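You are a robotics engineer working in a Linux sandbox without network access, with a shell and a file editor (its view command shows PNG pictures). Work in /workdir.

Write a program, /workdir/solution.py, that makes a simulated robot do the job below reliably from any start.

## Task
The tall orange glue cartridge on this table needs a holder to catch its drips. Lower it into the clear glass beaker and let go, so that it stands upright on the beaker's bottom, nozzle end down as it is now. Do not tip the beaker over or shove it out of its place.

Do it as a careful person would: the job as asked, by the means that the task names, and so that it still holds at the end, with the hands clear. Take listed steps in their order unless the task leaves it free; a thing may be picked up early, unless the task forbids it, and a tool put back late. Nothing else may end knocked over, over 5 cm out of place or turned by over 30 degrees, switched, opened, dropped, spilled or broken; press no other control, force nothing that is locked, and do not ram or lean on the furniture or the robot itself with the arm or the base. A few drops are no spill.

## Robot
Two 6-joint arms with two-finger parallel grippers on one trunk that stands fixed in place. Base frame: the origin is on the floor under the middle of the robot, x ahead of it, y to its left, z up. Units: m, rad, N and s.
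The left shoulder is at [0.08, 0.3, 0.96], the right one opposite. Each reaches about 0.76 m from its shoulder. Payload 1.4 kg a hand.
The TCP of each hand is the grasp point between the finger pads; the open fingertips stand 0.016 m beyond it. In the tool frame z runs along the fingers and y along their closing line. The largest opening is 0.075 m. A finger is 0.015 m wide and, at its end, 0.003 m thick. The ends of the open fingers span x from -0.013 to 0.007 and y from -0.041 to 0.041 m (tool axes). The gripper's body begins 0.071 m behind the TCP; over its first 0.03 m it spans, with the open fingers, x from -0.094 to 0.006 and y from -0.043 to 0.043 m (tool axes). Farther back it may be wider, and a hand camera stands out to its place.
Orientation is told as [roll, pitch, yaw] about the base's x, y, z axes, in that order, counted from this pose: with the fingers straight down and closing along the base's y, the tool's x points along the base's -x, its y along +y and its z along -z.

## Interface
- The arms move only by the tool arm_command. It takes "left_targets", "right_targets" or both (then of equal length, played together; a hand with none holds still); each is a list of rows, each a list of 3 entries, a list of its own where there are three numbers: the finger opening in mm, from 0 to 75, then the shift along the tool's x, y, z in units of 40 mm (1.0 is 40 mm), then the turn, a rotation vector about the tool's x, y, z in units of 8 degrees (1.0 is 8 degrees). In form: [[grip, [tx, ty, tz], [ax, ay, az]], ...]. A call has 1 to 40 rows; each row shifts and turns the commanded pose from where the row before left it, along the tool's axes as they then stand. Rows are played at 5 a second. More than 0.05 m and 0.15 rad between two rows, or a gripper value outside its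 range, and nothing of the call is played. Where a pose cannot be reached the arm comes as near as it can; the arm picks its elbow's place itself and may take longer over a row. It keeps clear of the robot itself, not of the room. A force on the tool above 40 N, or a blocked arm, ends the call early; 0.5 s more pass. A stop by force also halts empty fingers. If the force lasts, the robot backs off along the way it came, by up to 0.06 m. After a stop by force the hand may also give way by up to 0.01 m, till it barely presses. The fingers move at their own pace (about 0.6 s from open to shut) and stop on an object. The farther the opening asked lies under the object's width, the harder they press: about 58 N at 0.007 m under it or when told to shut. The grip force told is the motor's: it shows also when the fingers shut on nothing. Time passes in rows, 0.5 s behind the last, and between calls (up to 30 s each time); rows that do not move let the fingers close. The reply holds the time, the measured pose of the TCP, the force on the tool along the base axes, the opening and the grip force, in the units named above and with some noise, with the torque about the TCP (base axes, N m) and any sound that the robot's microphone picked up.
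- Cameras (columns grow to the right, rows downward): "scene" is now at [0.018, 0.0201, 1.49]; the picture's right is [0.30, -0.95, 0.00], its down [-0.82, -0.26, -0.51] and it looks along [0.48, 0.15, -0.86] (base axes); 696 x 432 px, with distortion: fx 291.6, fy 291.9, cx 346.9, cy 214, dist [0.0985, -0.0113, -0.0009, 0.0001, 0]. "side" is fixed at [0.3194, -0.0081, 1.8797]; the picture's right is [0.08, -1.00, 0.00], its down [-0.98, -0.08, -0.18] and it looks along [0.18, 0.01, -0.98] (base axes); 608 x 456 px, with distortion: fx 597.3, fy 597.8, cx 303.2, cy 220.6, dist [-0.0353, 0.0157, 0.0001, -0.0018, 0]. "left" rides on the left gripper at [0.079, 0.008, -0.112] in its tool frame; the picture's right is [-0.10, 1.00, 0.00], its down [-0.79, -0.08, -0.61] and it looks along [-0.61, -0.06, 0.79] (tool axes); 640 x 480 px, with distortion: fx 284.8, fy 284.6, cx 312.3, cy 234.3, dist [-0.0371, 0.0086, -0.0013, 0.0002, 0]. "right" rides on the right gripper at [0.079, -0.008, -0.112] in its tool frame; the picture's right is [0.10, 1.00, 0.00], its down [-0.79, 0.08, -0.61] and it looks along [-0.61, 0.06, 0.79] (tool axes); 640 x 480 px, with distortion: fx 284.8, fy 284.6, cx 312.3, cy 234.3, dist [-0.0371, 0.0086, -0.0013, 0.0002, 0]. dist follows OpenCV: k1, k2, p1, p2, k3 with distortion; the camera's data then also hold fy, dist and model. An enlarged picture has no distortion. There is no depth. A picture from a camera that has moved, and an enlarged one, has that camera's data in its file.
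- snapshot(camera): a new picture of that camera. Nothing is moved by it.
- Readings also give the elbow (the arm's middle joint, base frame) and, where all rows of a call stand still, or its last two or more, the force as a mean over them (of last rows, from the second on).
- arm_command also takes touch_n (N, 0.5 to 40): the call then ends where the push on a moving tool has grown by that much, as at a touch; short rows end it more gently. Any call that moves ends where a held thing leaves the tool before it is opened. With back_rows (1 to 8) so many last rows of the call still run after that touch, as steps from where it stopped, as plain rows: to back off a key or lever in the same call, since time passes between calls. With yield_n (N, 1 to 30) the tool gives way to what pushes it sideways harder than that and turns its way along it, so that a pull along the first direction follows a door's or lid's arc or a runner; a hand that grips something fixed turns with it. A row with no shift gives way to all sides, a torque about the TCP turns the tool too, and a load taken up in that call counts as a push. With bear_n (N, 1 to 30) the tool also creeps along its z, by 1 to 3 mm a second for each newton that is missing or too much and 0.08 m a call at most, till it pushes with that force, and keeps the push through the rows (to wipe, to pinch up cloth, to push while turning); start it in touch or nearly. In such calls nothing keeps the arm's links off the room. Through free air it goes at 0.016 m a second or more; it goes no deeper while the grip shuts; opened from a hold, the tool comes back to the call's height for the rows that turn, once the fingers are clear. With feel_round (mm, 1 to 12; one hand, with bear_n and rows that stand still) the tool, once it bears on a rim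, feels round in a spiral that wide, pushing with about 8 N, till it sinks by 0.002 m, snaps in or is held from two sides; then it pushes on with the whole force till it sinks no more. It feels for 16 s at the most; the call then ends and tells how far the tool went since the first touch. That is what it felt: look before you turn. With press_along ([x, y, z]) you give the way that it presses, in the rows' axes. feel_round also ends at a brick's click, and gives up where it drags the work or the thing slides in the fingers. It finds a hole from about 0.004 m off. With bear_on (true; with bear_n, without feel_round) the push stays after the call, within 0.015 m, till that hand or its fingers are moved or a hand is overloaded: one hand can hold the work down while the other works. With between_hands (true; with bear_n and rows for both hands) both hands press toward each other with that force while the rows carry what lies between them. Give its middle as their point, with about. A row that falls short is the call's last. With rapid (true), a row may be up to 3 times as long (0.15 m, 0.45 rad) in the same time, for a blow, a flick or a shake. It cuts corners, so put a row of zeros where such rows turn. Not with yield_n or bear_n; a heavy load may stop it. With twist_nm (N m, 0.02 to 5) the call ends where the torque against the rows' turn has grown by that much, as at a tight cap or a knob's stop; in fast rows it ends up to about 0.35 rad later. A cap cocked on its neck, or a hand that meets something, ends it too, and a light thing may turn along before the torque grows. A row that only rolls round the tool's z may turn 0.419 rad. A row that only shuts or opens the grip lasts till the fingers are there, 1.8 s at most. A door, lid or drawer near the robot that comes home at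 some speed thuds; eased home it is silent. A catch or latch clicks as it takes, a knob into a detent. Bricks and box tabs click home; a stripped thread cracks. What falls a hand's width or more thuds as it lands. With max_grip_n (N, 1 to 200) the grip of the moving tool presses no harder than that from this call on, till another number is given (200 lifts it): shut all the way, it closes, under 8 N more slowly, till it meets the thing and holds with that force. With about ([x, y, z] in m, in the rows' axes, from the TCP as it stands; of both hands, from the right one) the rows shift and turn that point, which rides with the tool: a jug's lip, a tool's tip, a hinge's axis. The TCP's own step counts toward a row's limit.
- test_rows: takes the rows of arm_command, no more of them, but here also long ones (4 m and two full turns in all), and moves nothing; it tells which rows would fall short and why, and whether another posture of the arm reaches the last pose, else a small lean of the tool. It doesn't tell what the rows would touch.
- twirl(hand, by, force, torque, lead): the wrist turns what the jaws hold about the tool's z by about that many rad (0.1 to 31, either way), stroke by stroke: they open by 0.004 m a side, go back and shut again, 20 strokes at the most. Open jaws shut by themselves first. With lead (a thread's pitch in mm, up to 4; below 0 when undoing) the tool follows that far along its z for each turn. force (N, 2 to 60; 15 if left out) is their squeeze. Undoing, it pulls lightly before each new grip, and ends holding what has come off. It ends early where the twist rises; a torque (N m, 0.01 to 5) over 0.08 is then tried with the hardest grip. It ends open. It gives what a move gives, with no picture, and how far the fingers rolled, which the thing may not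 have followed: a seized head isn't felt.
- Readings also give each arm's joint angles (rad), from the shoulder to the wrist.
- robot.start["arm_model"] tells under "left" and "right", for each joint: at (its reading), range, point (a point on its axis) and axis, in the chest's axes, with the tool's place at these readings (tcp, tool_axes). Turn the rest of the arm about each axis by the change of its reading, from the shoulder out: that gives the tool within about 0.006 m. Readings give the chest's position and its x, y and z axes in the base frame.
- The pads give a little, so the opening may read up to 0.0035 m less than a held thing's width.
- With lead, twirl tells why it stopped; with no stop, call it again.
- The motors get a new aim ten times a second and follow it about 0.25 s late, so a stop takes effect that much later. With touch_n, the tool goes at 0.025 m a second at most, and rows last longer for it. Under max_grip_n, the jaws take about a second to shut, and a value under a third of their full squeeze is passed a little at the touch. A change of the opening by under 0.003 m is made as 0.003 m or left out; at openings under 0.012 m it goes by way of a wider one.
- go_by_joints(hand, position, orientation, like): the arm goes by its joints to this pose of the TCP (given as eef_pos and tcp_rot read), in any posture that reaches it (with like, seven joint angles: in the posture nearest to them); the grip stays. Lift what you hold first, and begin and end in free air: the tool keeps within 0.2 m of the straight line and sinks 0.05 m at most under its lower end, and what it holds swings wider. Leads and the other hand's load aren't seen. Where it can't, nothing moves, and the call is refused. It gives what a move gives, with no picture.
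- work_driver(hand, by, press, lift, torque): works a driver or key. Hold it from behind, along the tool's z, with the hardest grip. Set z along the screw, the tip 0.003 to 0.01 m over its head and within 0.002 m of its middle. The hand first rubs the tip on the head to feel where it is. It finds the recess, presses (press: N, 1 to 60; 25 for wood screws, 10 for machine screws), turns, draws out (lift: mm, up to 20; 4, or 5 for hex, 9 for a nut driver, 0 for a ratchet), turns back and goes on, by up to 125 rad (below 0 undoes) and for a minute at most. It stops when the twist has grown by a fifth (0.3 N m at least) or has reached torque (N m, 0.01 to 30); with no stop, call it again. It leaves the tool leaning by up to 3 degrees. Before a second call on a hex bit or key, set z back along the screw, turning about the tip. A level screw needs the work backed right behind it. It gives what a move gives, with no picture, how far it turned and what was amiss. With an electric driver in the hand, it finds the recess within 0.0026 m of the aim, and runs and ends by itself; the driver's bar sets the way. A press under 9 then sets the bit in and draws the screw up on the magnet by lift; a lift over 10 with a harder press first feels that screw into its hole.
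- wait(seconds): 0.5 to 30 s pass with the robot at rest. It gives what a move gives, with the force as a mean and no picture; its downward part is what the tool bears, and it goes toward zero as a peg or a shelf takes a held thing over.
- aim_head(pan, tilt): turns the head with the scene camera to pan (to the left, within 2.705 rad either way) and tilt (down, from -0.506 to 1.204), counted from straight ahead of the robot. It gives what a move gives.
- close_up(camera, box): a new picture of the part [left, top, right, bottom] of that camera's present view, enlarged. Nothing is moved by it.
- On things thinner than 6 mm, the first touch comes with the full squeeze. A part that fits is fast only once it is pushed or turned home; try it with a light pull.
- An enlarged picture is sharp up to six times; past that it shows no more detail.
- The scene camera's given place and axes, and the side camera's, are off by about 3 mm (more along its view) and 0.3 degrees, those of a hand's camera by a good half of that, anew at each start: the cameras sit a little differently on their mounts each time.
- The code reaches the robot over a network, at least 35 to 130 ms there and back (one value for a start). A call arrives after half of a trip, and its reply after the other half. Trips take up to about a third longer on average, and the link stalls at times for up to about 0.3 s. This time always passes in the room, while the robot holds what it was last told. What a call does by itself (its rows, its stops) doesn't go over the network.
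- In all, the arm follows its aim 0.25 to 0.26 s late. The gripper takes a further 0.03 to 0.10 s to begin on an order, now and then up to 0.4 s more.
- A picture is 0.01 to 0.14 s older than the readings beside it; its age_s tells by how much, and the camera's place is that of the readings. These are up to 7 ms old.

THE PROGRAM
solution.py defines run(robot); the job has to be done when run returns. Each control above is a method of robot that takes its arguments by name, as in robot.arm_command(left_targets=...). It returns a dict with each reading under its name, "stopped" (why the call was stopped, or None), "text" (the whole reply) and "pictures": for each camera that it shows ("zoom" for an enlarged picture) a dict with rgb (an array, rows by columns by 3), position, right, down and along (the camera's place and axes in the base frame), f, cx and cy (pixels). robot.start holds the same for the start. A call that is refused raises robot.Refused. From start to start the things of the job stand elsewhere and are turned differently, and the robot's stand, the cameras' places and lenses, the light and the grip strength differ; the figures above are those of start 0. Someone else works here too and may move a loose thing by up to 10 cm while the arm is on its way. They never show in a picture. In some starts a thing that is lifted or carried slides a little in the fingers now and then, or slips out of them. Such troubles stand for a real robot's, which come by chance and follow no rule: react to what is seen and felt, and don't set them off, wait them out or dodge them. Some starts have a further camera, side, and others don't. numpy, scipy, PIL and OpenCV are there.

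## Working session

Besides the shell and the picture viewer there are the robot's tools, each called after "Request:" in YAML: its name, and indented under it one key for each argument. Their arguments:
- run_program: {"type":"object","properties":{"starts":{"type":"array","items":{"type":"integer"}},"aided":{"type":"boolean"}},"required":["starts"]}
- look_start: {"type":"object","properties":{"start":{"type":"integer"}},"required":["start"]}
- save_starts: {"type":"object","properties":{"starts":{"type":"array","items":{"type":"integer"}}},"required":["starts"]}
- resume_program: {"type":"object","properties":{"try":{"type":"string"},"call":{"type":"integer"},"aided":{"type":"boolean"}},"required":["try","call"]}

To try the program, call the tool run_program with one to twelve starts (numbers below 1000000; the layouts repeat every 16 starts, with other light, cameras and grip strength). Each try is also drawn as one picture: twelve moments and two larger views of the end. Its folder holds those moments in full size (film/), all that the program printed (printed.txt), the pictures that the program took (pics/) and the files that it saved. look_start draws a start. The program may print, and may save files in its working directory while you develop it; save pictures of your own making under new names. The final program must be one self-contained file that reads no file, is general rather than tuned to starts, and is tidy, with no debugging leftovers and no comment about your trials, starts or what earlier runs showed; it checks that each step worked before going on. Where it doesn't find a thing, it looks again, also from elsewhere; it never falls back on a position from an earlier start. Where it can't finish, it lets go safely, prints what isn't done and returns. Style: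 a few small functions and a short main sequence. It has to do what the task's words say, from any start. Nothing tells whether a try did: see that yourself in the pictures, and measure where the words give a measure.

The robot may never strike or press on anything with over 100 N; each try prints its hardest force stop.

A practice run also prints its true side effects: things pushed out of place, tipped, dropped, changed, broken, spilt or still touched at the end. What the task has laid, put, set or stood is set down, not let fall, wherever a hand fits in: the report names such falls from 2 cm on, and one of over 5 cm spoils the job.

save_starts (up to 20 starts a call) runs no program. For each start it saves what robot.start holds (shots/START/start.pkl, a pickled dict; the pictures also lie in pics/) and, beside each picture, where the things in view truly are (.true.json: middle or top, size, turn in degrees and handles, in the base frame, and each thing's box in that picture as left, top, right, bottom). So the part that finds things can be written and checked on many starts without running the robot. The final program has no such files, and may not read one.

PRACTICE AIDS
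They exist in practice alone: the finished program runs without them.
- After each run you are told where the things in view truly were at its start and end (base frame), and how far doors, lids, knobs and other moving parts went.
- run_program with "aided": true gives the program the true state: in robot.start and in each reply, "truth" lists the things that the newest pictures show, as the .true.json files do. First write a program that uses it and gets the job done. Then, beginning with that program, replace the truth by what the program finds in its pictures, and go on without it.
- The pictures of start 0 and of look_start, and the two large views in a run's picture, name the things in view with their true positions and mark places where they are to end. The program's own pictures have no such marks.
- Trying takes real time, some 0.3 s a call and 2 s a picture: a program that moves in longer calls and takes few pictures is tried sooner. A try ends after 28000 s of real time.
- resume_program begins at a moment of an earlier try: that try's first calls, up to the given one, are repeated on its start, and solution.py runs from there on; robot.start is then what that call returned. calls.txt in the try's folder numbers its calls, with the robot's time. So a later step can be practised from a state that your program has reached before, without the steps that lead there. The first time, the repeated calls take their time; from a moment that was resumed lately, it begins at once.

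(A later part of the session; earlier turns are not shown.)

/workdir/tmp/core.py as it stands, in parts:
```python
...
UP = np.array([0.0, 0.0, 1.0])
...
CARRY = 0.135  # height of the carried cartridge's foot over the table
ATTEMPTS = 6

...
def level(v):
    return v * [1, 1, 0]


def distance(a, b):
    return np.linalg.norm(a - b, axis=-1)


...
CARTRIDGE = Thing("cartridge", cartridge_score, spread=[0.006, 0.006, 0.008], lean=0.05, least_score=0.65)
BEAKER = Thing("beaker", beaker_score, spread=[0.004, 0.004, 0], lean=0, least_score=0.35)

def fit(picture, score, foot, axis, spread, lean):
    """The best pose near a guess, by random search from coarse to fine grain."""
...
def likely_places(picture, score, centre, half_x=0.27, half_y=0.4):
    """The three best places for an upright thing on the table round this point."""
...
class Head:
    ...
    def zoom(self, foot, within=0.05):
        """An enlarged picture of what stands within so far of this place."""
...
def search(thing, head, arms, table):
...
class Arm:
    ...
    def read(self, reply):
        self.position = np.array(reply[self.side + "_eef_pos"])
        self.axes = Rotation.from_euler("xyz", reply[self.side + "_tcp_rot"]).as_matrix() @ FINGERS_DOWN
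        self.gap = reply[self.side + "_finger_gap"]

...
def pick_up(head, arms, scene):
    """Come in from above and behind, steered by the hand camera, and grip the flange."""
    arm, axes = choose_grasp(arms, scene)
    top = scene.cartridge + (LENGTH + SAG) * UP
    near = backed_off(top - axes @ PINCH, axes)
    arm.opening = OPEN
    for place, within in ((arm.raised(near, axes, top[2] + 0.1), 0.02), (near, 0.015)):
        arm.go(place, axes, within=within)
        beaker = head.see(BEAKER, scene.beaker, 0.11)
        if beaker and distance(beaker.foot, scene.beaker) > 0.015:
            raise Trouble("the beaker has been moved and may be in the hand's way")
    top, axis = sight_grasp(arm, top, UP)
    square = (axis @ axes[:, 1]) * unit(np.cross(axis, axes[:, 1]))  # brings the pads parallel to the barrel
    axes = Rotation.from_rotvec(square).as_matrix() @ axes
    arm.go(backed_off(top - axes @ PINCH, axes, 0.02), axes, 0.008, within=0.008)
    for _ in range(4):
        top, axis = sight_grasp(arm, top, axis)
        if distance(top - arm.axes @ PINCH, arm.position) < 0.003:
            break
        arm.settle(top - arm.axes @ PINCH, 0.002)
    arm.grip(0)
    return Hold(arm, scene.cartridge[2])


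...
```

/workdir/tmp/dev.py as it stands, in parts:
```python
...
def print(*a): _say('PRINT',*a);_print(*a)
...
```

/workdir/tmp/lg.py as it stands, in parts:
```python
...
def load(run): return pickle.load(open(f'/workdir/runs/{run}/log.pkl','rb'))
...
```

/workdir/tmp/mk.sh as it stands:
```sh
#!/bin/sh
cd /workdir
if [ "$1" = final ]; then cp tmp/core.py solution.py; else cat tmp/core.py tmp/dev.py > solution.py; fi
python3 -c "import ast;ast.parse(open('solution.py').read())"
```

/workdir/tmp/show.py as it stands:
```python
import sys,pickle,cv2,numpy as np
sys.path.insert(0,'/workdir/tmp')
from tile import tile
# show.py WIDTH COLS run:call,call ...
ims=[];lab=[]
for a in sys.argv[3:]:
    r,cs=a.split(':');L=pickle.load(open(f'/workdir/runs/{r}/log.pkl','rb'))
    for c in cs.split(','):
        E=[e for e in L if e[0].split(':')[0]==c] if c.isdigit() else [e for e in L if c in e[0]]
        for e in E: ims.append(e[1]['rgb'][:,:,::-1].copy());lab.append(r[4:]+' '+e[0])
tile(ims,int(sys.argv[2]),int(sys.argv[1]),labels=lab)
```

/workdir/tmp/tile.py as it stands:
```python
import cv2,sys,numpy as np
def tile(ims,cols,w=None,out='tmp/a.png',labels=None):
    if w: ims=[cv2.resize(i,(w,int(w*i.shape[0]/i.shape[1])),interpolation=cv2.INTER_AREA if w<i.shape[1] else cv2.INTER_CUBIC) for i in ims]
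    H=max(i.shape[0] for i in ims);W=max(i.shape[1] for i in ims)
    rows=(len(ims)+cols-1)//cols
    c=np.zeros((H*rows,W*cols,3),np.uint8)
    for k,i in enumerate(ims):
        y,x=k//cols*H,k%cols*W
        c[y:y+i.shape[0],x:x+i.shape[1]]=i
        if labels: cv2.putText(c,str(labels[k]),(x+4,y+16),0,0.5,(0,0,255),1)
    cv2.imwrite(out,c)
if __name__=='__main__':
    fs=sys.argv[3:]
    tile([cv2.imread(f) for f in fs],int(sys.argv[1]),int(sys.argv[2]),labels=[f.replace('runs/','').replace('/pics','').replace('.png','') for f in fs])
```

Request:
run_program:
  starts: [75,74,59,49,62,71,56,53]
  aided: true

```text
start 75: the program ran to its end; ended at 120 s after 101 calls; force stops 0; side effects: none; picture: runs/014_start75/film.png
truly, at the start (base frame, m): glue cartridge middle [0.659, 0.025, 0.905], turned 30.0 degrees; lab beaker middle [0.541, -0.13, 0.897], turned -7.0 degrees; shipping carton middle [0.56, 0.25, 0.9], turned -84.0 degrees; component reel middle [0.539, 0.654, 0.858], turned -91.0 degrees
truly, at the end (base frame, m): glue cartridge middle [0.545, -0.13, 0.909], turned 20.0 degrees; lab beaker middle [0.541, -0.13, 0.897], turned -7.0 degrees; shipping carton middle [0.56, 0.25, 0.9], turned -84.0 degrees; component reel middle [0.539, 0.654, 0.858], turned -91.0 degrees
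FAKE beaker [41 -89 0]
Trouble: the beaker has been moved and may be in the hand's way.
Trouble: the right arm was stopped: stopped in row 3 (right hand): the held thing left the tool; the commanded pose is now the measured one.
Done: the cartridge stands upright in the beaker.

start 74: the program ran to its end; ended at 84 s after 74 calls; force stops 0; side effects: none; picture: runs/014_start74/film.png
truly, at the start (base frame, m): glue cartridge middle [0.517, 0.125, 0.905], turned -12.0 degrees; lab beaker middle [0.537, -0.067, 0.897], turned -106.0 degrees; shipping carton middle [0.56, 0.3, 0.9], turned -84.0 degrees
truly, at the end (base frame, m): glue cartridge middle [0.537, -0.068, 0.909], turned -49.0 degrees; lab beaker middle [0.537, -0.067, 0.897], turned -107.0 degrees; shipping carton middle [0.56, 0.3, 0.9], turned -84.0 degrees; component reel middle [0.539, 0.704, 0.858], turned -91.0 degrees; marker pen middle [0.698, 0.55, 0.859], turned -60.0 degrees
FAKE beaker [56 52 0]
Trouble: the beaker has been moved and may be in the hand's way.
Done: the cartridge stands upright in the beaker.

start 59: the program ran to its end; ended at 80 s after 65 calls; force stops 0; side effects: none; picture: runs/014_start59/film.png
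truly, at the start (base frame, m): glue cartridge middle [0.659, 0.025, 0.905], turned 30.0 degrees; lab beaker middle [0.541, -0.13, 0.897], turned -7.0 degrees; shipping carton middle [0.56, 0.25, 0.9], turned -84.0 degrees; component reel middle [0.539, 0.654, 0.858], turned -91.0 degrees
truly, at the end (base frame, m): glue cartridge middle [0.546, -0.129, 0.909], turned 27.0 degrees; lab beaker middle [0.541, -0.13, 0.897], turned -7.0 degrees; shipping carton middle [0.56, 0.25, 0.9], turned -84.0 degrees; component reel middle [0.539, 0.654, 0.858], turned -91.0 degrees
FAKE beaker [77 17 0]
Trouble: the beaker has been moved and may be in the hand's way.
Done: the cartridge stands upright in the beaker.

start 49: the program ran to its end; ended at 78 s after 71 calls; force stops 0; side effects: none; picture: runs/014_start49/film.png
truly, at the start (base frame, m): glue cartridge middle [0.698, 0.037, 0.905], turned 93.0 degrees; lab beaker middle [0.676, -0.054, 0.897], turned 6.0 degrees; shipping carton middle [0.61, 0.3, 0.9], turned -84.0 degrees
truly, at the end (base frame, m): glue cartridge middle [0.683, -0.054, 0.909], turned 81.0 degrees; lab beaker middle [0.676, -0.054, 0.897], turned 6.0 degrees; shipping carton middle [0.61, 0.3, 0.9], turned -84.0 degrees; component reel middle [0.589, 0.704, 0.858], turned -91.0 degrees
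FAKE beaker [-32 79 0]
Trouble: the beaker has been moved and may be in the hand's way.
Done: the cartridge stands upright in the beaker.

start 62: the program ran to its end; ended at 145 s after 125 calls; force stops 0; side effects: none; picture: runs/014_start62/film.png
truly, at the start (base frame, m): glue cartridge middle [0.661, 0.133, 0.905], turned 95.0 degrees; lab beaker middle [0.541, -0.051, 0.897], turned 10.0 degrees; shipping carton middle [0.56, 0.3, 0.9], turned -84.0 degrees
truly, at the end (base frame, m): glue cartridge middle [0.545, -0.053, 0.909], turned 72.0 degrees; lab beaker middle [0.541, -0.051, 0.897], turned 10.0 degrees; shipping carton middle [0.56, 0.3, 0.9], turned -84.0 degrees; component reel middle [0.539, 0.704, 0.858], turned -91.0 degrees
FAKE beaker [-44 75 0]
Trouble: the beaker has been moved and may be in the hand's way.
Trouble: the left arm was stopped: stopped in row 4 (left hand): the held thing left the tool; the commanded pose is now the measured one.
Trouble: the left arm was stopped: stopped in row 4 (left hand): the held thing left the tool; the commanded pose is now the measured one.
Done: the cartridge stands upright in the beaker.

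start 71: the program ran to its end; ended at 83 s after 76 calls; force stops 0; side effects: none; picture: runs/014_start71/film.png
truly, at the start (base frame, m): glue cartridge middle [0.594, 0.081, 0.905], turned -140.0 degrees; lab beaker middle [0.4, -0.087, 0.897], turned 112.0 degrees; shipping carton middle [0.51, 0.3, 0.9], turned -84.0 degrees; foam pad middle [0.75, 0.32, 0.863]
truly, at the end (base frame, m): glue cartridge middle [0.407, -0.09, 0.909], turned 160.0 degrees; lab beaker middle [0.4, -0.086, 0.897], turned 113.0 degrees; shipping carton middle [0.51, 0.3, 0.9], turned -84.0 degrees; component reel middle [0.489, 0.704, 0.858], turned -91.0 degrees; marker pen middle [0.707, 0.55, 0.859], turned -60.0 degrees
FAKE beaker [35 2 0]
Trouble: the beaker has been moved and may be in the hand's way.
Done: the cartridge stands upright in the beaker.

start 56: the program ran to its end; ended at 196 s after 161 calls; force stops 0; side effects: none; picture: runs/014_start56/film.png
truly, at the start (base frame, m): glue cartridge middle [0.575, 0.062, 0.905], turned 45.0 degrees; lab beaker middle [0.621, -0.092, 0.897], turned -102.0 degrees; shipping carton middle [0.61, 0.35, 0.9], turned -84.0 degrees
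truly, at the end (base frame, m): glue cartridge middle [0.623, -0.094, 0.909], turned 37.0 degrees; lab beaker middle [0.621, -0.092, 0.897], turned -102.0 degrees; shipping carton middle [0.61, 0.35, 0.9], turned -84.0 degrees; component reel middle [0.589, 0.754, 0.858], turned -91.0 degrees
FAKE beaker [-98 -14 0]
Trouble: the beaker has been moved and may be in the hand's way.
Trouble: the right arm was stopped: stopped in row 4 (right hand): the held thing left the tool; the commanded pose is now the measured one.
Trouble: the right arm was stopped: stopped in row 4 (right hand): the held thing left the tool; the commanded pose is now the measured one.
Trouble: the right arm was stopped: stopped in row 4 (right hand): the held thing left the tool; the commanded pose is now the measured one.
Done: the cartridge stands upright in the beaker.

start 53: the program ran to its end; ended at 71 s after 62 calls; force stops 0; side effects: none; picture: runs/014_start53/film.png
truly, at the start (base frame, m): glue cartridge middle [0.601, 0.066, 0.905], turned 155.0 degrees; lab beaker middle [0.601, -0.191, 0.897], turned -62.0 degrees; shipping carton middle [0.56, 0.3, 0.9], turned -84.0 degrees
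truly, at the end (base frame, m): glue cartridge middle [0.6, -0.193, 0.909], turned 131.0 degrees; lab beaker middle [0.601, -0.191, 0.897], turned -62.0 degrees; shipping carton middle [0.56, 0.3, 0.9], turned -84.0 degrees; component reel middle [0.539, 0.704, 0.858], turned -91.0 degrees
FAKE beaker [-44 -19 0]
Done: the cartridge stands upright in the beaker.
```

```bash
cd /workdir && for r in 014_start56 012_start56 014_start62 012_start62 014_start75; do echo == $r; grep -E -A2 "pick_up/grip|__init__|^[0-9]+ lift" runs/$r/trace.txt | grep -v "^--" | grep -v "fit\|clear_hands\|centre_over" | cut -c1-170; done
```

```text
== 014_start56
35 pick_up/grip t45.8 r 1 [571 70 970] [ -1. -65.  36.] gap 0.0304 F [-1. -1.  0.] 
36 pick_up/__init__/_look snapshot right glu [576 61 905] t1 lab [621 -92 897] t0
37 lift/go t48.7 r 4 [572 72 998] [ -1. -64.  36.] gap 0.0 F [-3. -3. -2.] stopped in row 4 (right hand): the held thing left the tool; the commanded pose is now the meas
PRINT Trouble: the right arm was stopped: stopped in row 4 (right hand): the held thing left the tool; the commanded pose is now the measured one.
62 pick_up/grip t80.5 r 1 [573 67 972] [ -0. -65.  35.] gap 0.03 F [-2. -2.  0.] 
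63 pick_up/__init__/_look snapshot right glu [577 57 905] t1 lab [621 -92 897] t0
64 lift/go t83.4 r 4 [574 67 999] [ -0. -64.  35.] gap 0.0 F [-3. -2. -2.] stopped in row 4 (right hand): the held thing left the tool; the commanded pose is now the meas
PRINT Trouble: the right arm was stopped: stopped in row 4 (right hand): the held thing left the tool; the commanded pose is now the measured one.
91 pick_up/grip t117.2 r 1 [575 63 968] [ -0. -65.  35.] gap 0.03 F [-2. -2.  0.] 
92 pick_up/__init__/_look snapshot right glu [580 54 905] t1 lab [621 -92 897] t0
93 lift/go t120.0 r 4 [577 64 997] [ -0. -64.  35.] gap 0.0072 F [-1. -2. -1.] stopped in row 4 (right hand): the held thing left the tool; the commanded pose is now the 
PRINT Trouble: the right arm was stopped: stopped in row 4 (right hand): the held thing left the tool; the commanded pose is now the measured one.
121 pick_up/grip t154.1 r 1 [579 63 970] [ -0. -65.  34.] gap 0.03 F [-3. -2.  1.] 
122 pick_up/__init__/_look snapshot right glu [584 53 905] t0 lab [621 -92 897] t0
123 lift/go t156.2 r 4 [577 61 988] [ -0. -63.  34.] gap 0.03 F [-2. -2. -4.] 
124 lift/go/settle t157.6 r 4 [578 62 1002] [ -0. -63.  34.] gap 0.03 F [ 0.  1. -3.] 
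125 lift/_look/look snapshot right glu [581 51 936] t2 lab [621 -92 897] t0
126 lift/go t160.6 r 9 [568 56 1120] [ -0. -67.  34.] gap 0.03 F [-6. -5. -5.] 
127 lift/go/settle t161.8 r 3 [569 56 1103] [ -0. -65.  34.] gap 0.03 F [3. 0. 2.] 
128 lift/_look/look snapshot right glu [574 48 1037] t0 lab [621 -92 897] t0
== 012_start56
22 pick_up/grip t26.7 r 1 [571 71 972] [ -1. -65.  36.] gap 0.0308 F [-5. -4.  0.] 
23 pick_up/__init__/_look snapshot right glu [576 61 905] t1 lab [621 -92 897] t0
    hold top [-6 -2 -3] axis [-49.7  -1.3 -28.4] rise 
24 lift/go t28.4 r 4 [570 69 993] [ -1. -63.  36.] gap 0.0308 F [-7. -6. -4.] 
25 lift/go/settle t29.7 r 3 [571 71 1009] [ -1. -63.  37.] gap 0.0308 F [-3. -3. -3.] 
26 lift/_look/look snapshot right glu [574 60 941] t2 lab [621 -92 897] t0
    hold top [-6 -1 -1] axis [-50.2  -1.3 -27.6] rise [37]
27 lift/go t32.4 r 9 [560 64 1123] [ -1. -66.  37.] gap 0.0304 F [-8. -6. -5.] 
28 lift/go/settle t33.6 r 3 [563 66 1099] [ -1. -65.  37.] gap 0.03 F [9. 6. 5.] 
29 lift/_look/look snapshot right glu [570 58 1029] t1 lab [621 -92 897] t0
    hold top [-3 -2 -4] axis [-48.1  -0.3 -31.1] rise [125]
== 014_start62
37 pick_up/grip t43.7 l 1 [658 132 952] [ -2. -65.  -9.] gap 0.0306 F [-1. -0. -0.] 
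38 pick_up/__init__/_look snapshot left glu [661 133 905] t0 lab [541 -51 897] t0
39 lift/go t45.7 l 4 [658 132 969] [ -1. -62. -10.] gap 0.0306 F [-6.  2. -3.] 
40 lift/go/settle t48.1 l 4 [660 132 991] [ -2. -63. -10.] gap 0.0 F [-1.  0. -0.] stopped in row 4 (left hand): the held thing left the tool; the commanded pose is now t
PRINT Trouble: the left arm was stopped: stopped in row 4 (left hand): the held thing left the tool; the commanded pose is now the measured one.
66 pick_up/grip t77.8 l 1 [653 140 952] [  1. -55.  -6.] gap 0.0309 F [-4.  0. -1.] 
67 pick_up/__init__/_look snapshot left glu [658 141 905] t0 lab [541 -51 897] t0
68 lift/go t80.5 l 4 [653 141 985] [  1. -54.  -6.] gap 0.0008 F [ 9. -3.  3.] stopped in row 4 (left hand): the held thing left the tool; the commanded pose is now the m
PRINT Trouble: the left arm was stopped: stopped in row 4 (left hand): the held thing left the tool; the commanded pose is now the measured one.
92 pick_up/grip t109.3 l 1 [650 148 954] [  1. -54.  -5.] gap 0.0312 F [-6.  2. -0.] 
93 pick_up/__init__/_look snapshot left glu [656 149 905] t0 lab [541 -51 897] t0
94 lift/go t111.2 l 4 [648 149 985] [  1. -53.  -6.] gap 0.0312 F [-7.  2. -4.] 
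95 lift/_look/look snapshot left glu [652 150 935] t2 lab [541 -51 897] t0
96 lift/go t114.2 l 9 [623 156 1081] [  1. -54.  -6.] gap 0.0312 F [ 3. -0. -2.] 
97 lift/_look/look snapshot left glu [628 157 1031] t1 lab [541 -51 897] t0
== 012_start62
25 pick_up/grip t26.7 l 1 [658 133 951] [ -4. -64.  -8.] gap 0.0306 F [-5.  0.  1.] 
26 pick_up/__init__/_look snapshot left glu [661 133 905] t1 lab [541 -51 897] t0
    hold top [-11 -0 -0] axis [-51.7  -0.1 -24.7] rise 
27 lift/go t28.4 l 4 [656 134 965] [ -3. -62.  -8.] gap 0.0306 F [-0. -0. -4.] 
28 lift/go/settle t29.8 l 4 [658 133 988] [ -3. -62.  -8.] gap 0.0306 F [-4.  1. -4.] 
29 lift/_look/look snapshot left glu [659 134 940] t3 lab [541 -51 897] t0
    hold top [-10 -0 -2] axis [-50.9  -0.7 -26.3] rise [36]
30 lift/go t32.4 l 9 [655 134 1099] [ -4. -66.  -7.] gap 0.0306 F [-5.  1. -4.] 
31 lift/_look/look snapshot left glu [659 135 1053] t1 lab [541 -51 897] t0
    hold top [-11 -1 0] axis [-51.7   0.3 -24.7] rise [148]
== 014_start75
37 pick_up/grip t46.9 r 1 [646 33 971] [ -3. -69.  32.] gap 0.031 F [-6. -4.  0.] 
38 pick_up/__init__/_look snapshot right glu [659 25 905] t0 lab [541 -130 897] t0
39 lift/go t48.9 r 4 [644 32 994] [ -3. -68.  31.] gap 0.031 F [ 3.  1. -0.] 
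40 lift/go/settle t50.8 r 3 [646 32 1009] [ -3. -68.  31.] gap 0.0097 F [-2. -1. -0.] stopped in row 3 (right hand): the held thing left the tool; the commanded pose is n
PRINT Trouble: the right arm was stopped: stopped in row 3 (right hand): the held thing left the tool; the commanded pose is now the measured one.
65 pick_up/grip t81.9 r 1 [645 32 974] [ -5. -70.  34.] gap 0.031 F [-11.  -6.  -0.] 
66 pick_up/__init__/_look snapshot right glu [658 26 905] t0 lab [541 -130 897] t0
67 lift/go t83.9 r 4 [643 32 998] [ -5. -68.  34.] gap 0.031 F [-0.  0. -2.] 
68 lift/go/settle t85.1 r 3 [644 32 1016] [ -5. -69.  34.] gap 0.031 F [-8. -4. -3.] 
69 lift/_look/look snapshot right glu [655 25 946] t1 lab [541 -130 897] t0
70 lift/go t88.1 r 9 [622 20 1092] [ -5. -68.  34.] gap 0.031 F [6. 2. 0.] 
71 lift/go/settle t89.4 r 3 [619 17 1106] [ -5. -69.  34.] gap 0.031 F [-3. -2. -3.] 
72 lift/_look/look snapshot right glu [630 11 1036] t1 lab [541 -130 897] t0
```

```bash
cd /workdir && python3 tmp/show.py 500 4 014_start56:__init__ 012_start56:__init__ 014_start62:__init__ 012_start62:__init__ 014_start75:__init__ 013_start75:__init__; grep -A1 "pick_up/see" runs/014_start53/trace.txt
```

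```text
14 pick_up/see close_up scene glu [601 66 905] t0 lab [601 -191 897] t0
    fit beak foot [601 -194 847] mid [601 -194 902] lean [0. 0.] s 0.30
--
16 pick_up/see close_up scene glu [601 66 905] t0 lab [601 -191 897] t0
    fit beak foot [577 -123 847] mid [577 -123 902] lean [0. 0.] s 0.06
```

View /workdir/tmp/a.png

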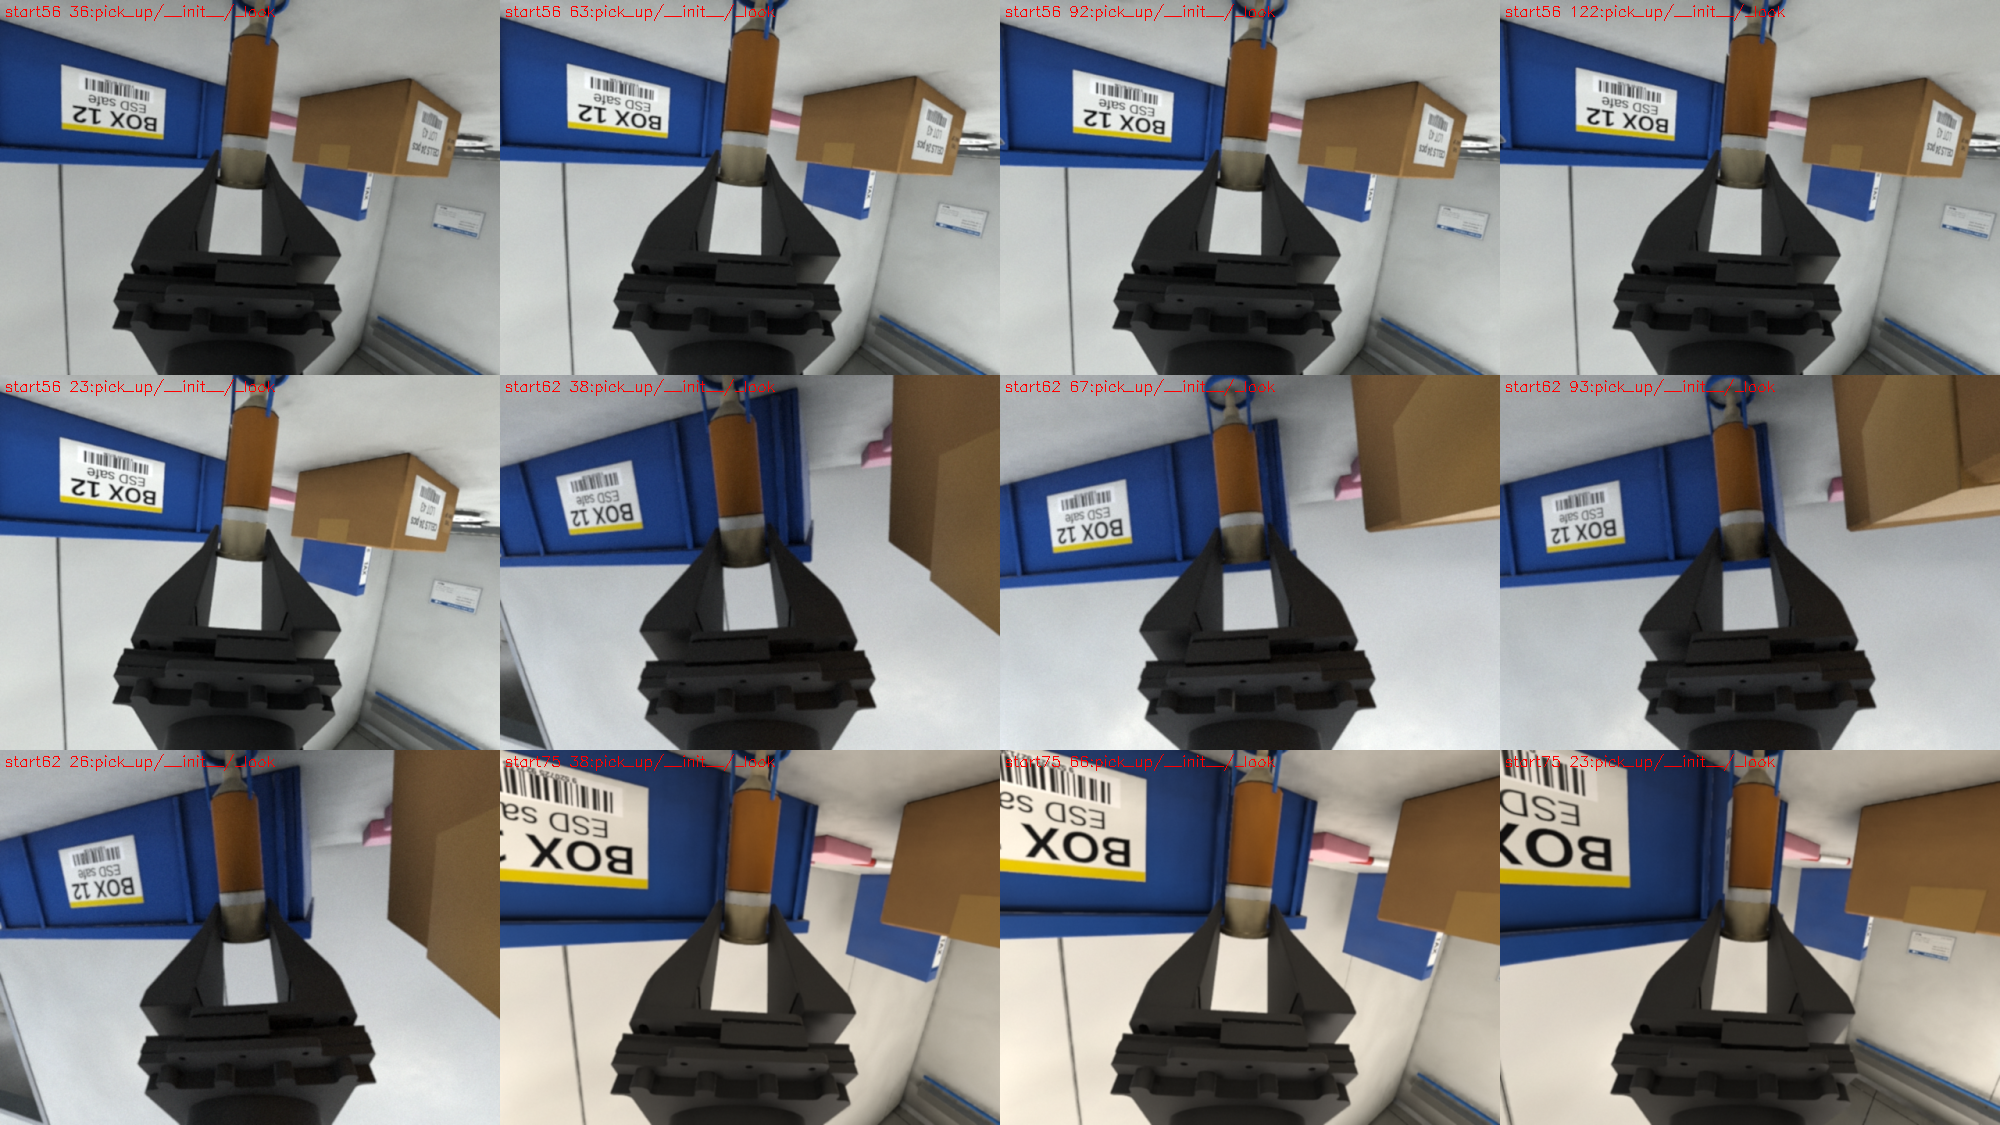

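```bash
cd /workdir && cat > tmp/ev18.py <<'EOF'
import sys,pickle,glob; sys.path.insert(0,'tmp')
from core import *
T=[];F=[]
for d in sorted(glob.glob('runs/014_*')+glob.glob('runs/012_*')):
    L=pickle.load(open(d+'/log.pkl','rb'));n=0;B=None
    for name,pic,tr,_ in L:
        for t in tr:
            if t['name']=='lab beaker': B=np.array(t['centre'])
        if 'dist' in pic: continue
        wide='survey' in name and n==0
        if not(wide or 'pick_up/see' in name or 'beaker/see' in name): continue
        n+=1
        c=level(B)+0.85*UP if not wide else np.array([.53,-.03,.85])
        for p in likely_places(pic,beaker_score,c,*(() if wide else (0.15,0.15) if 'pick' in name else (0.07,0.07))):
            f=fit(pic,beaker_score,p,UP,BEAKER.spread,0)
            (T if distance(level(f.foot),level(B))<0.02 else F).append((round(float(f.score),2),d[9:],name[:16],round(1000*distance(level(f.foot),level(B)))))
print(len(T),sorted(T)[:14]);print(len(F),sorted(F)[::-1][:10])
EOF
python3 tmp/ev18.py
```

```text
89 [(0.15, 'start55', '14:pick_up/see', 13), (0.15, 'start55', '25:pick_up/see', 13), (0.26, 'start62', '14:pick_up/see', 4), (0.27, 'start61', '14:pick_up/see', 2), (0.28, 'start56', '25:pick_up/see', 8), (0.29, 'start52', '14:pick_up/see', 3), (0.29, 'start53', '14:pick_up/see', 4), (0.32, 'start57', '14:pick_up/see', 3), (0.32, 'start57', '39:pick_up/see', 3), (0.32, 'start74', '27:pick_up/see', 3), (0.36, 'start54', '14:pick_up/see', 3), (0.36, 'start65', '14:pick_up/see', 10), (0.37, 'start75', '55:pick_up/see', 2), (0.38, 'start59', '27:pick_up/see', 7)]
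208 [(0.22, 'start60', '7:survey/search/', 105), (0.21, 'start52', '7:survey/search/', 228), (0.2, 'start65', '74:centre_over_b', 70), (0.19, 'start65', '7:survey/search/', 68), (0.19, 'start65', '78:centre_over_b', 70), (0.19, 'start49', '48:centre_over_b', 77), (0.19, 'start49', '44:centre_over_b', 77), (0.18, 'start65', '7:survey/search/', 71), (0.18, 'start65', '51:pick_up/see', 70), (0.18, 'start61', '14:pick_up/see', 70)]
```

```bash
cd /workdir && cat > tmp/slides.py <<'EOF'
import sys,glob,re,numpy as np
n=0;allp=[]
for d in sorted(sum([glob.glob(f'runs/{p}_*') for p in sys.argv[1:]],[])):
    L=open(d+'/trace.txt').read().split('\n');seq=[];last='';n+=1;first=None;big=False;gap=''
    for l in L:
        if l[:1].isdigit(): last=l.split()[1]
        m=re.search(r'hold top \[(.*?)\] axis \[(.*?)\]',l)
        if m:
            t=np.array(m.group(1).split(),float);a=np.radians(np.array(m.group(2).split(),float))
            if '__init__' in last: first=(t,a);seq.append(f'| ({t[0]:.0f},{t[2]:.0f})');allp.append(t);continue
            s=(first[0]-t)@first[1];seq.append(f'{last[:2]}{s:.0f}');big|=s>4
        if 'held thing left' in l and l[:1].isdigit(): seq.append('OUT:'+last);big=True
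    if big: print(d[5:],*seq)
print(n,np.percentile(allp,[0,10,50,90,100],axis=0))
EOF
python3 tmp/slides.py 007 008 010 011 012 013 014
```

```text
007_start17 | (-11,-4) li8 br8 to8
007_start19 | (-9,-2) li12 br12 br12 to12
007_start30 | (-10,1) OUT:lift/go | (-7,-1) li-0 br9 br9 to9 pu13 | (-9,-4) li3 br3 br3 to4 pu4
008_start30 | (-10,2) li20 OUT:bring_over_beaker/go
008_start39 | (-6,-1) OUT:lift/go | (-9,-1) li1 br1 br1 to1 to-0
010_start39 | (-12,-2) OUT:lift/go | (-8,-0) li0 li1 br5 br5 to4 to4Traceback (most recent call last):
  File "/workdir/tmp/slides.py", line 4, in <module>
    L=open(d+'/trace.txt').read().split('\n');seq=[];last='';n+=1;first=None;big=False;gap=''
      ~~~~^^^^^^^^^^^^^^^^
FileNotFoundError: [Errno 2] No such file or directory: 'runs/011_start34/trace.txt'
```

```bash
cd /workdir && python3 tmp/slides.py 010 012 013 014
```

```text
010_start39 | (-12,-2) OUT:lift/go | (-8,-0) li0 li1 br5 br5 to4 to4
012_start57 | (-7,-3) OUT:lift/go | (-7,-4) li-1 li1 ce1 lo0 lo0 lo0
012_start65 | (-11,-2) OUT:lift/go | (-10,-3) li1 li0 ce1 ce2 lo1 lo1 lo1 lo-3 lo1
013_start69 | (-7,-2) OUT:lift/go | (-4,-1) li-1 li1 ce-0 lo-1 lo-1 lo-0 lo-0
013_start70 | (-7,2) OUT:lift/go | (-9,-2) li-1 li-1 ce5 lo4 lo5 lo4
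013_start75 | (-7,-5) li3 li4 ce5 ce7 ce11 lo11 lo11 lo11
014_start56 | (-7,-1) OUT:lift/go | (-5,-3) OUT:lift/go | (-10,-2) OUT:lift/go | (-8,-2) li-0 li1 ce4 ce4 lo4 lo4 lo4 lo4
014_start62 | (-10,-0) OUT:lift/go/settle | (-10,-0) OUT:lift/go | (-9,1) li-0 li0 ce1 lo0 lo0 lo0
014_start75 | (-10,-2) OUT:lift/go/settle | (-7,-0) li-0 li-0 ce0 ce-0 lo1 lo1 lo-0
44 [[-12.   -4.   -5. ]
 [-10.6  -2.   -3. ]
 [ -8.    0.   -2. ]
 [ -6.    1.6   1. ]
 [ -3.    2.    3. ]]
```

```bash
cd /workdir && python3 - <<'EOF'
s=open('tmp/core.py').read()
def rep(a,b):
    global s
    assert s.count(a)==1,a
    s=s.replace(a,b)
rep('lean=0, least_score=0.35)','lean=0, least_score=0.3)')
rep('distance(beaker.foot, scene.beaker) > 0.015','distance(beaker.foot, scene.beaker) > 0.025')
rep('ATTEMPTS = 6','ATTEMPTS = 10')
open('tmp/core.py','w').write(s)
EOF
sh tmp/mk.sh final; wc -l solution.py; awk 'length>120' solution.py; python3 -m pyflakes solution.py 2>&1 | head; grep -n "truth\|open(" solution.py
```

```text
572 solution.py
python3.13: No module named pyflakes
```

Request:
run_program:
  starts: [96,97,98,99,100,101,102,103,104,105,106,107]

```text
start 96: the program ran to its end; ended at 62 s after 63 calls; force stops 0; side effects: none; picture: runs/015_start96/film.png
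truly, at the start (base frame, m): glue cartridge middle [0.625, 0.078, 0.905], turned 23.0 degrees; lab beaker middle [0.533, 0.075, 0.897], turned -153.0 degrees; shipping carton middle [0.61, 0.35, 0.9], turned -84.0 degrees
truly, at the end (base frame, m): glue cartridge middle [0.534, 0.075, 0.909], turned 31.0 degrees; lab beaker middle [0.533, 0.075, 0.897], turned -153.0 degrees; shipping carton middle [0.61, 0.35, 0.9], turned -84.0 degrees; component reel middle [0.589, 0.754, 0.858], turned -91.0 degrees
Done: the cartridge stands upright in the beaker.

start 97: the program ran to its end; ended at 67 s after 64 calls; force stops 0; side effects: none; picture: runs/015_start97/film.png
truly, at the start (base frame, m): glue cartridge middle [0.698, 0.037, 0.905], turned 93.0 degrees; lab beaker middle [0.676, -0.054, 0.897], turned 6.0 degrees; shipping carton middle [0.61, 0.3, 0.9], turned -84.0 degrees
truly, at the end (base frame, m): glue cartridge middle [0.682, -0.052, 0.909], turned 76.0 degrees; lab beaker middle [0.676, -0.054, 0.897], turned 6.0 degrees; shipping carton middle [0.61, 0.3, 0.9], turned -84.0 degrees; component reel middle [0.589, 0.704, 0.858], turned -91.0 degrees
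Done: the cartridge stands upright in the beaker.

start 98: the program ran to its end; ended at 97 s after 88 calls; force stops 0; side effects: none; picture: runs/015_start98/film.png
truly, at the start (base frame, m): glue cartridge middle [0.486, 0.092, 0.905], turned 54.0 degrees; lab beaker middle [0.524, -0.109, 0.897], turned 158.0 degrees; shipping carton middle [0.61, 0.3, 0.9], turned -84.0 degrees
truly, at the end (base frame, m): glue cartridge middle [0.521, -0.108, 0.909], turned 35.0 degrees; lab beaker middle [0.524, -0.109, 0.897], turned 158.0 degrees; shipping carton middle [0.61, 0.3, 0.9], turned -84.0 degrees; component reel middle [0.589, 0.704, 0.858], turned -91.0 degrees
Trouble: the right arm was stopped: stopped in row 4 (right hand): the held thing left the tool; the commanded pose is now the measured one.
Done: the cartridge stands upright in the beaker.

start 99: the program ran to its end; ended at 63 s after 59 calls; force stops 0; side effects: none; picture: runs/015_start99/film.png
truly, at the start (base frame, m): glue cartridge middle [0.466, -0.134, 0.905], turned 141.0 degrees; lab beaker middle [0.484, -0.308, 0.897], turned -107.0 degrees; shipping carton middle [0.51, 0.25, 0.9], turned -84.0 degrees; component reel middle [0.489, 0.654, 0.858], turned -91.0 degrees; foam pad middle [0.75, 0.27, 0.863]
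truly, at the end (base frame, m): glue cartridge middle [0.483, -0.309, 0.909], turned 115.0 degrees; lab beaker middle [0.484, -0.308, 0.897], turned -107.0 degrees; shipping carton middle [0.51, 0.25, 0.9], turned -84.0 degrees; component reel middle [0.489, 0.654, 0.858], turned -91.0 degrees
Done: the cartridge stands upright in the beaker.

start 100: the program ran to its end; ended at 65 s after 60 calls; force stops 0; side effects: none; picture: runs/015_start100/film.png
truly, at the start (base frame, m): glue cartridge middle [0.425, 0.098, 0.905], turned 48.0 degrees; lab beaker middle [0.46, -0.06, 0.897], turned 155.0 degrees; shipping carton middle [0.56, 0.35, 0.9], turned -84.0 degrees
truly, at the end (base frame, m): glue cartridge middle [0.459, -0.059, 0.909], turned 32.0 degrees; lab beaker middle [0.46, -0.06, 0.897], turned 155.0 degrees; shipping carton middle [0.56, 0.35, 0.9], turned -84.0 degrees; component reel middle [0.539, 0.754, 0.858], turned -91.0 degrees
Done: the cartridge stands upright in the beaker.

start 101: the program ran to its end; ended at 66 s after 59 calls; force stops 0; side effects: none; picture: runs/015_start101/film.png
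truly, at the start (base frame, m): glue cartridge middle [0.601, 0.066, 0.905], turned 155.0 degrees; lab beaker middle [0.601, -0.191, 0.897], turned -62.0 degrees; shipping carton middle [0.56, 0.3, 0.9], turned -84.0 degrees
truly, at the end (base frame, m): glue cartridge middle [0.599, -0.193, 0.909], turned 130.0 degrees; lab beaker middle [0.601, -0.191, 0.897], turned -62.0 degrees; shipping carton middle [0.56, 0.3, 0.9], turned -84.0 degrees; component reel middle [0.539, 0.704, 0.858], turned -91.0 degrees
Done: the cartridge stands upright in the beaker.

start 102: the program ran to its end; ended at 61 s after 58 calls; force stops 0; side effects: none; picture: runs/015_start102/film.png
truly, at the start (base frame, m): glue cartridge middle [0.526, 0.074, 0.905], turned 180.0 degrees; lab beaker middle [0.522, -0.079, 0.897], turned 43.0 degrees; shipping carton middle [0.56, 0.3, 0.9], turned -84.0 degrees
truly, at the end (base frame, m): glue cartridge middle [0.523, -0.076, 0.909], turned 168.0 degrees; lab beaker middle [0.522, -0.079, 0.897], turned 43.0 degrees; shipping carton middle [0.56, 0.3, 0.9], turned -84.0 degrees; component reel middle [0.539, 0.704, 0.858], turned -91.0 degrees
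Done: the cartridge stands upright in the beaker.

start 103: the program ran to its end; ended at 102 s after 99 calls; force stops 0; side effects: none; picture: runs/015_start103/film.png
truly, at the start (base frame, m): glue cartridge middle [0.594, 0.081, 0.905], turned -140.0 degrees; lab beaker middle [0.4, -0.087, 0.897], turned 112.0 degrees; shipping carton middle [0.51, 0.3, 0.9], turned -84.0 degrees; component reel middle [0.489, 0.704, 0.858], turned -91.0 degrees; foam pad middle [0.75, 0.32, 0.863]
truly, at the end (base frame, m): glue cartridge middle [0.402, -0.087, 0.909], turned 177.0 degrees; lab beaker middle [0.4, -0.087, 0.897], turned 112.0 degrees; shipping carton middle [0.51, 0.3, 0.9], turned -84.0 degrees; component reel middle [0.489, 0.704, 0.858], turned -91.0 degrees; marker pen middle [0.707, 0.55, 0.859], turned -60.0 degrees
Trouble: the cartridge has slid down in the fingers.
Done: the cartridge stands upright in the beaker.

start 104: the program ran to its end; ended at 69 s after 65 calls; force stops 0; side effects: none; picture: runs/015_start104/film.png
truly, at the start (base frame, m): glue cartridge middle [0.575, 0.062, 0.905], turned 45.0 degrees; lab beaker middle [0.621, -0.092, 0.897], turned -102.0 degrees; shipping carton middle [0.61, 0.35, 0.9], turned -84.0 degrees
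truly, at the end (base frame, m): glue cartridge middle [0.623, -0.095, 0.909], turned 30.0 degrees; lab beaker middle [0.621, -0.092, 0.897], turned -102.0 degrees; shipping carton middle [0.61, 0.35, 0.9], turned -84.0 degrees; component reel middle [0.589, 0.754, 0.858], turned -91.0 degrees
Done: the cartridge stands upright in the beaker.

start 105: the program ran to its end; ended at 63 s after 58 calls; force stops 0; side effects: none; picture: runs/015_start105/film.png
truly, at the start (base frame, m): glue cartridge middle [0.468, 0.056, 0.905], turned 43.0 degrees; lab beaker middle [0.547, -0.118, 0.897], turned -48.0 degrees; shipping carton middle [0.56, 0.3, 0.9], turned -84.0 degrees
truly, at the end (base frame, m): glue cartridge middle [0.546, -0.12, 0.909], turned 22.0 degrees; lab beaker middle [0.547, -0.118, 0.897], turned -48.0 degrees; shipping carton middle [0.56, 0.3, 0.9], turned -84.0 degrees; component reel middle [0.539, 0.704, 0.858], turned -91.0 degrees
Done: the cartridge stands upright in the beaker.

start 106: the program ran to its end; ended at 72 s after 67 calls; force stops 0; side effects: none; picture: runs/015_start106/film.png
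truly, at the start (base frame, m): glue cartridge middle [0.517, 0.125, 0.905], turned -12.0 degrees; lab beaker middle [0.537, -0.067, 0.897], turned -106.0 degrees; shipping carton middle [0.56, 0.3, 0.9], turned -84.0 degrees
truly, at the end (base frame, m): glue cartridge middle [0.535, -0.066, 0.909], turned -24.0 degrees; lab beaker middle [0.537, -0.067, 0.897], turned -106.0 degrees; shipping carton middle [0.56, 0.3, 0.9], turned -84.0 degrees; component reel middle [0.539, 0.704, 0.858], turned -91.0 degrees; marker pen middle [0.698, 0.55, 0.859], turned -60.0 degrees
Done: the cartridge stands upright in the beaker.

start 107: the program ran to its end; ended at 95 s after 85 calls; force stops 0; side effects: none; picture: runs/015_start107/film.png
truly, at the start (base frame, m): glue cartridge middle [0.659, 0.025, 0.905], turned 30.0 degrees; lab beaker middle [0.541, -0.13, 0.897], turned -7.0 degrees; shipping carton middle [0.56, 0.25, 0.9], turned -84.0 degrees; component reel middle [0.539, 0.654, 0.858], turned -91.0 degrees
truly, at the end (base frame, m): glue cartridge middle [0.547, -0.135, 0.909], turned 15.0 degrees; lab beaker middle [0.541, -0.13, 0.897], turned -7.0 degrees; shipping carton middle [0.56, 0.25, 0.9], turned -84.0 degrees; component reel middle [0.539, 0.654, 0.858], turned -91.0 degrees
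Trouble: the cartridge has slid down in the fingers.
Trouble: the right arm was stopped: stopped in row 1 (right hand): the held thing left the tool; the commanded pose is now the measured one.
Done: the cartridge stands upright in the beaker.
```

```bash
cd /workdir && sed -n 18,42p runs/015_start107/calls.txt | cut -c1-260; ls runs/015_start107/pics | head -40
```

```text
18 21.7 s arm_command
19 21.8 s snapshot
20 23.8 s arm_command
21 24.7 s arm_command
22 25.5 s arm_command
23 25.6 s snapshot
24 28.2 s arm_command
25 28.3 s snapshot
26 30.1 s arm_command
27 30.2 s snapshot
28 31.9 s arm_command
29 33.1 s arm_command
30 35.5 s arm_command
31 39.0 s arm_command
32 40.1 s aim_head
33 40.2 s snapshot
34 40.3 s close_up
35 41.7 s close_up
36 43.1 s aim_head
37 43.2 s snapshot
38 43.3 s close_up
39 44.4 s close_up
40 49.7 s arm_command
41 49.8 s close_up
42 51.5 s arm_command
000_left.json
000_left.png
000_right.json
000_right.png
000_scene.json
000_scene.png
000_side.json
000_side.png
007_scene.json
007_scene.png
008_zoom.json
008_zoom.png
009_zoom.json
009_zoom.png
011_scene.json
011_scene.png
012_zoom.json
012_zoom.png
013_zoom.json
013_zoom.png
016_zoom.json
016_zoom.png
018_zoom.json
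018_zoom.png
019_right.json
019_right.png
021_right.json
021_right.png
026_right.json
026_right.png
028_right.json
028_right.png
031_right.json
031_right.png
038_scene.json
038_scene.png
039_zoom.json
039_zoom.png
040_zoom.json
040_zoom.png
```

View /workdir/runs/015_start107/film.png

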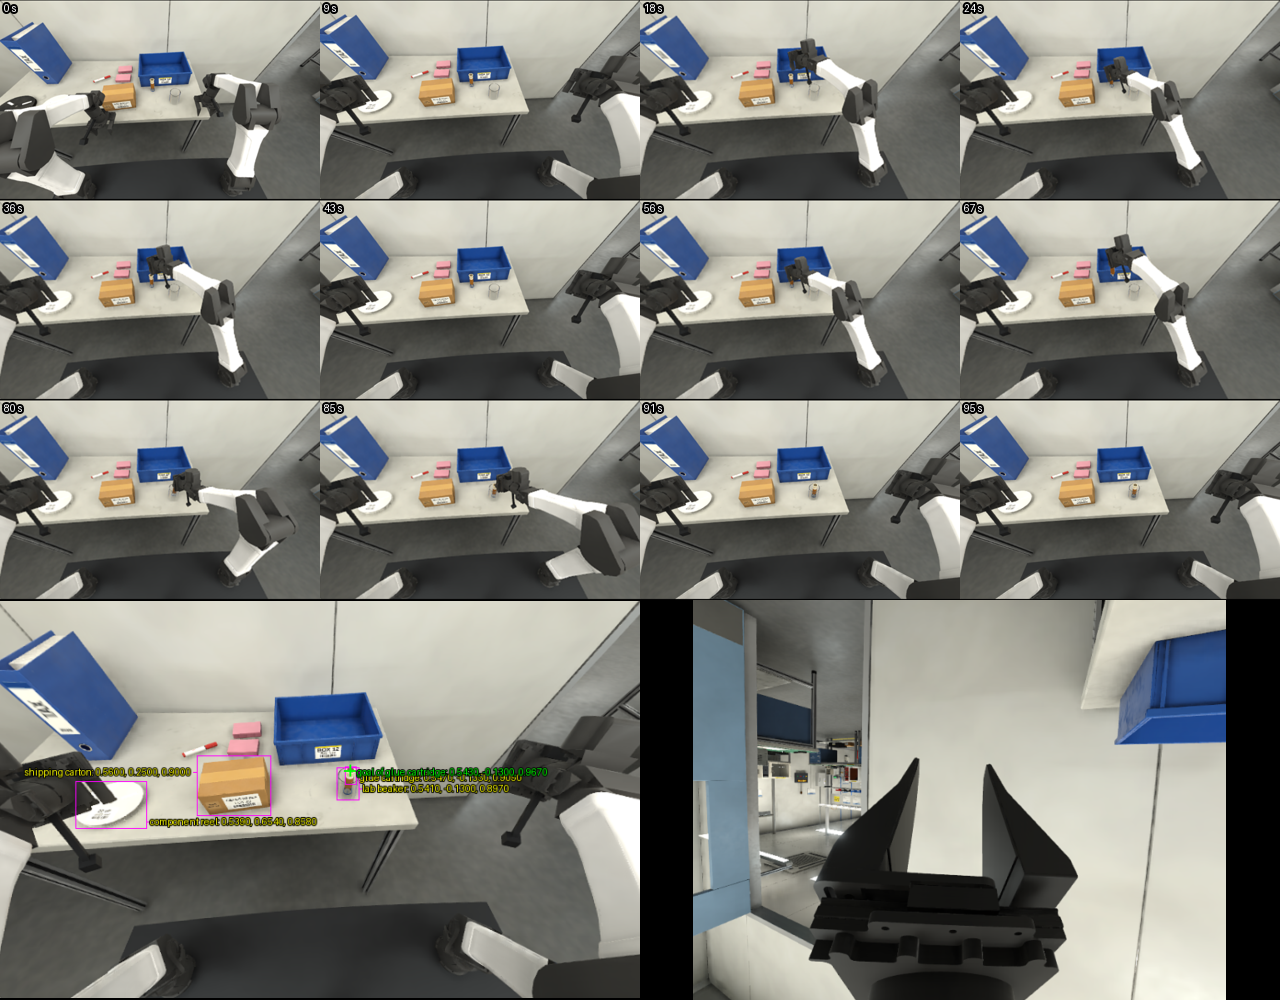

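```bash
cd /workdir && cat > tmp/ends.py <<'EOF'
import sys,glob,cv2;sys.path.insert(0,'tmp')
from tile import tile
ims=[];lab=[]
for d in sorted(sum([glob.glob(f'runs/{p}_*') for p in sys.argv[1:]],[]),key=lambda d:int(d.split('start')[1])):
    im=cv2.imread(sorted(glob.glob(d+'/pics/*zoom.png'))[-1]);h,w=im.shape[:2];ims.append(cv2.resize(im[:,w//2-h//3:w//2+h//3],(240,360)));lab.append(d[9:])
tile(ims,6 if len(ims)<=12 else 8,labels=lab,out='tmp/b.png')
EOF
python3 tmp/ends.py 015; python3 tmp/tile.py 4 500 runs/015_start107/pics/0{26,28,31}_right.png runs/015_start107/pics/040_zoom.png $(ls runs/015_start103/pics/0[2-5]*_{right,left}.png 2>/dev/null | sed -n 2,9p)
```

```text
(no output)
```

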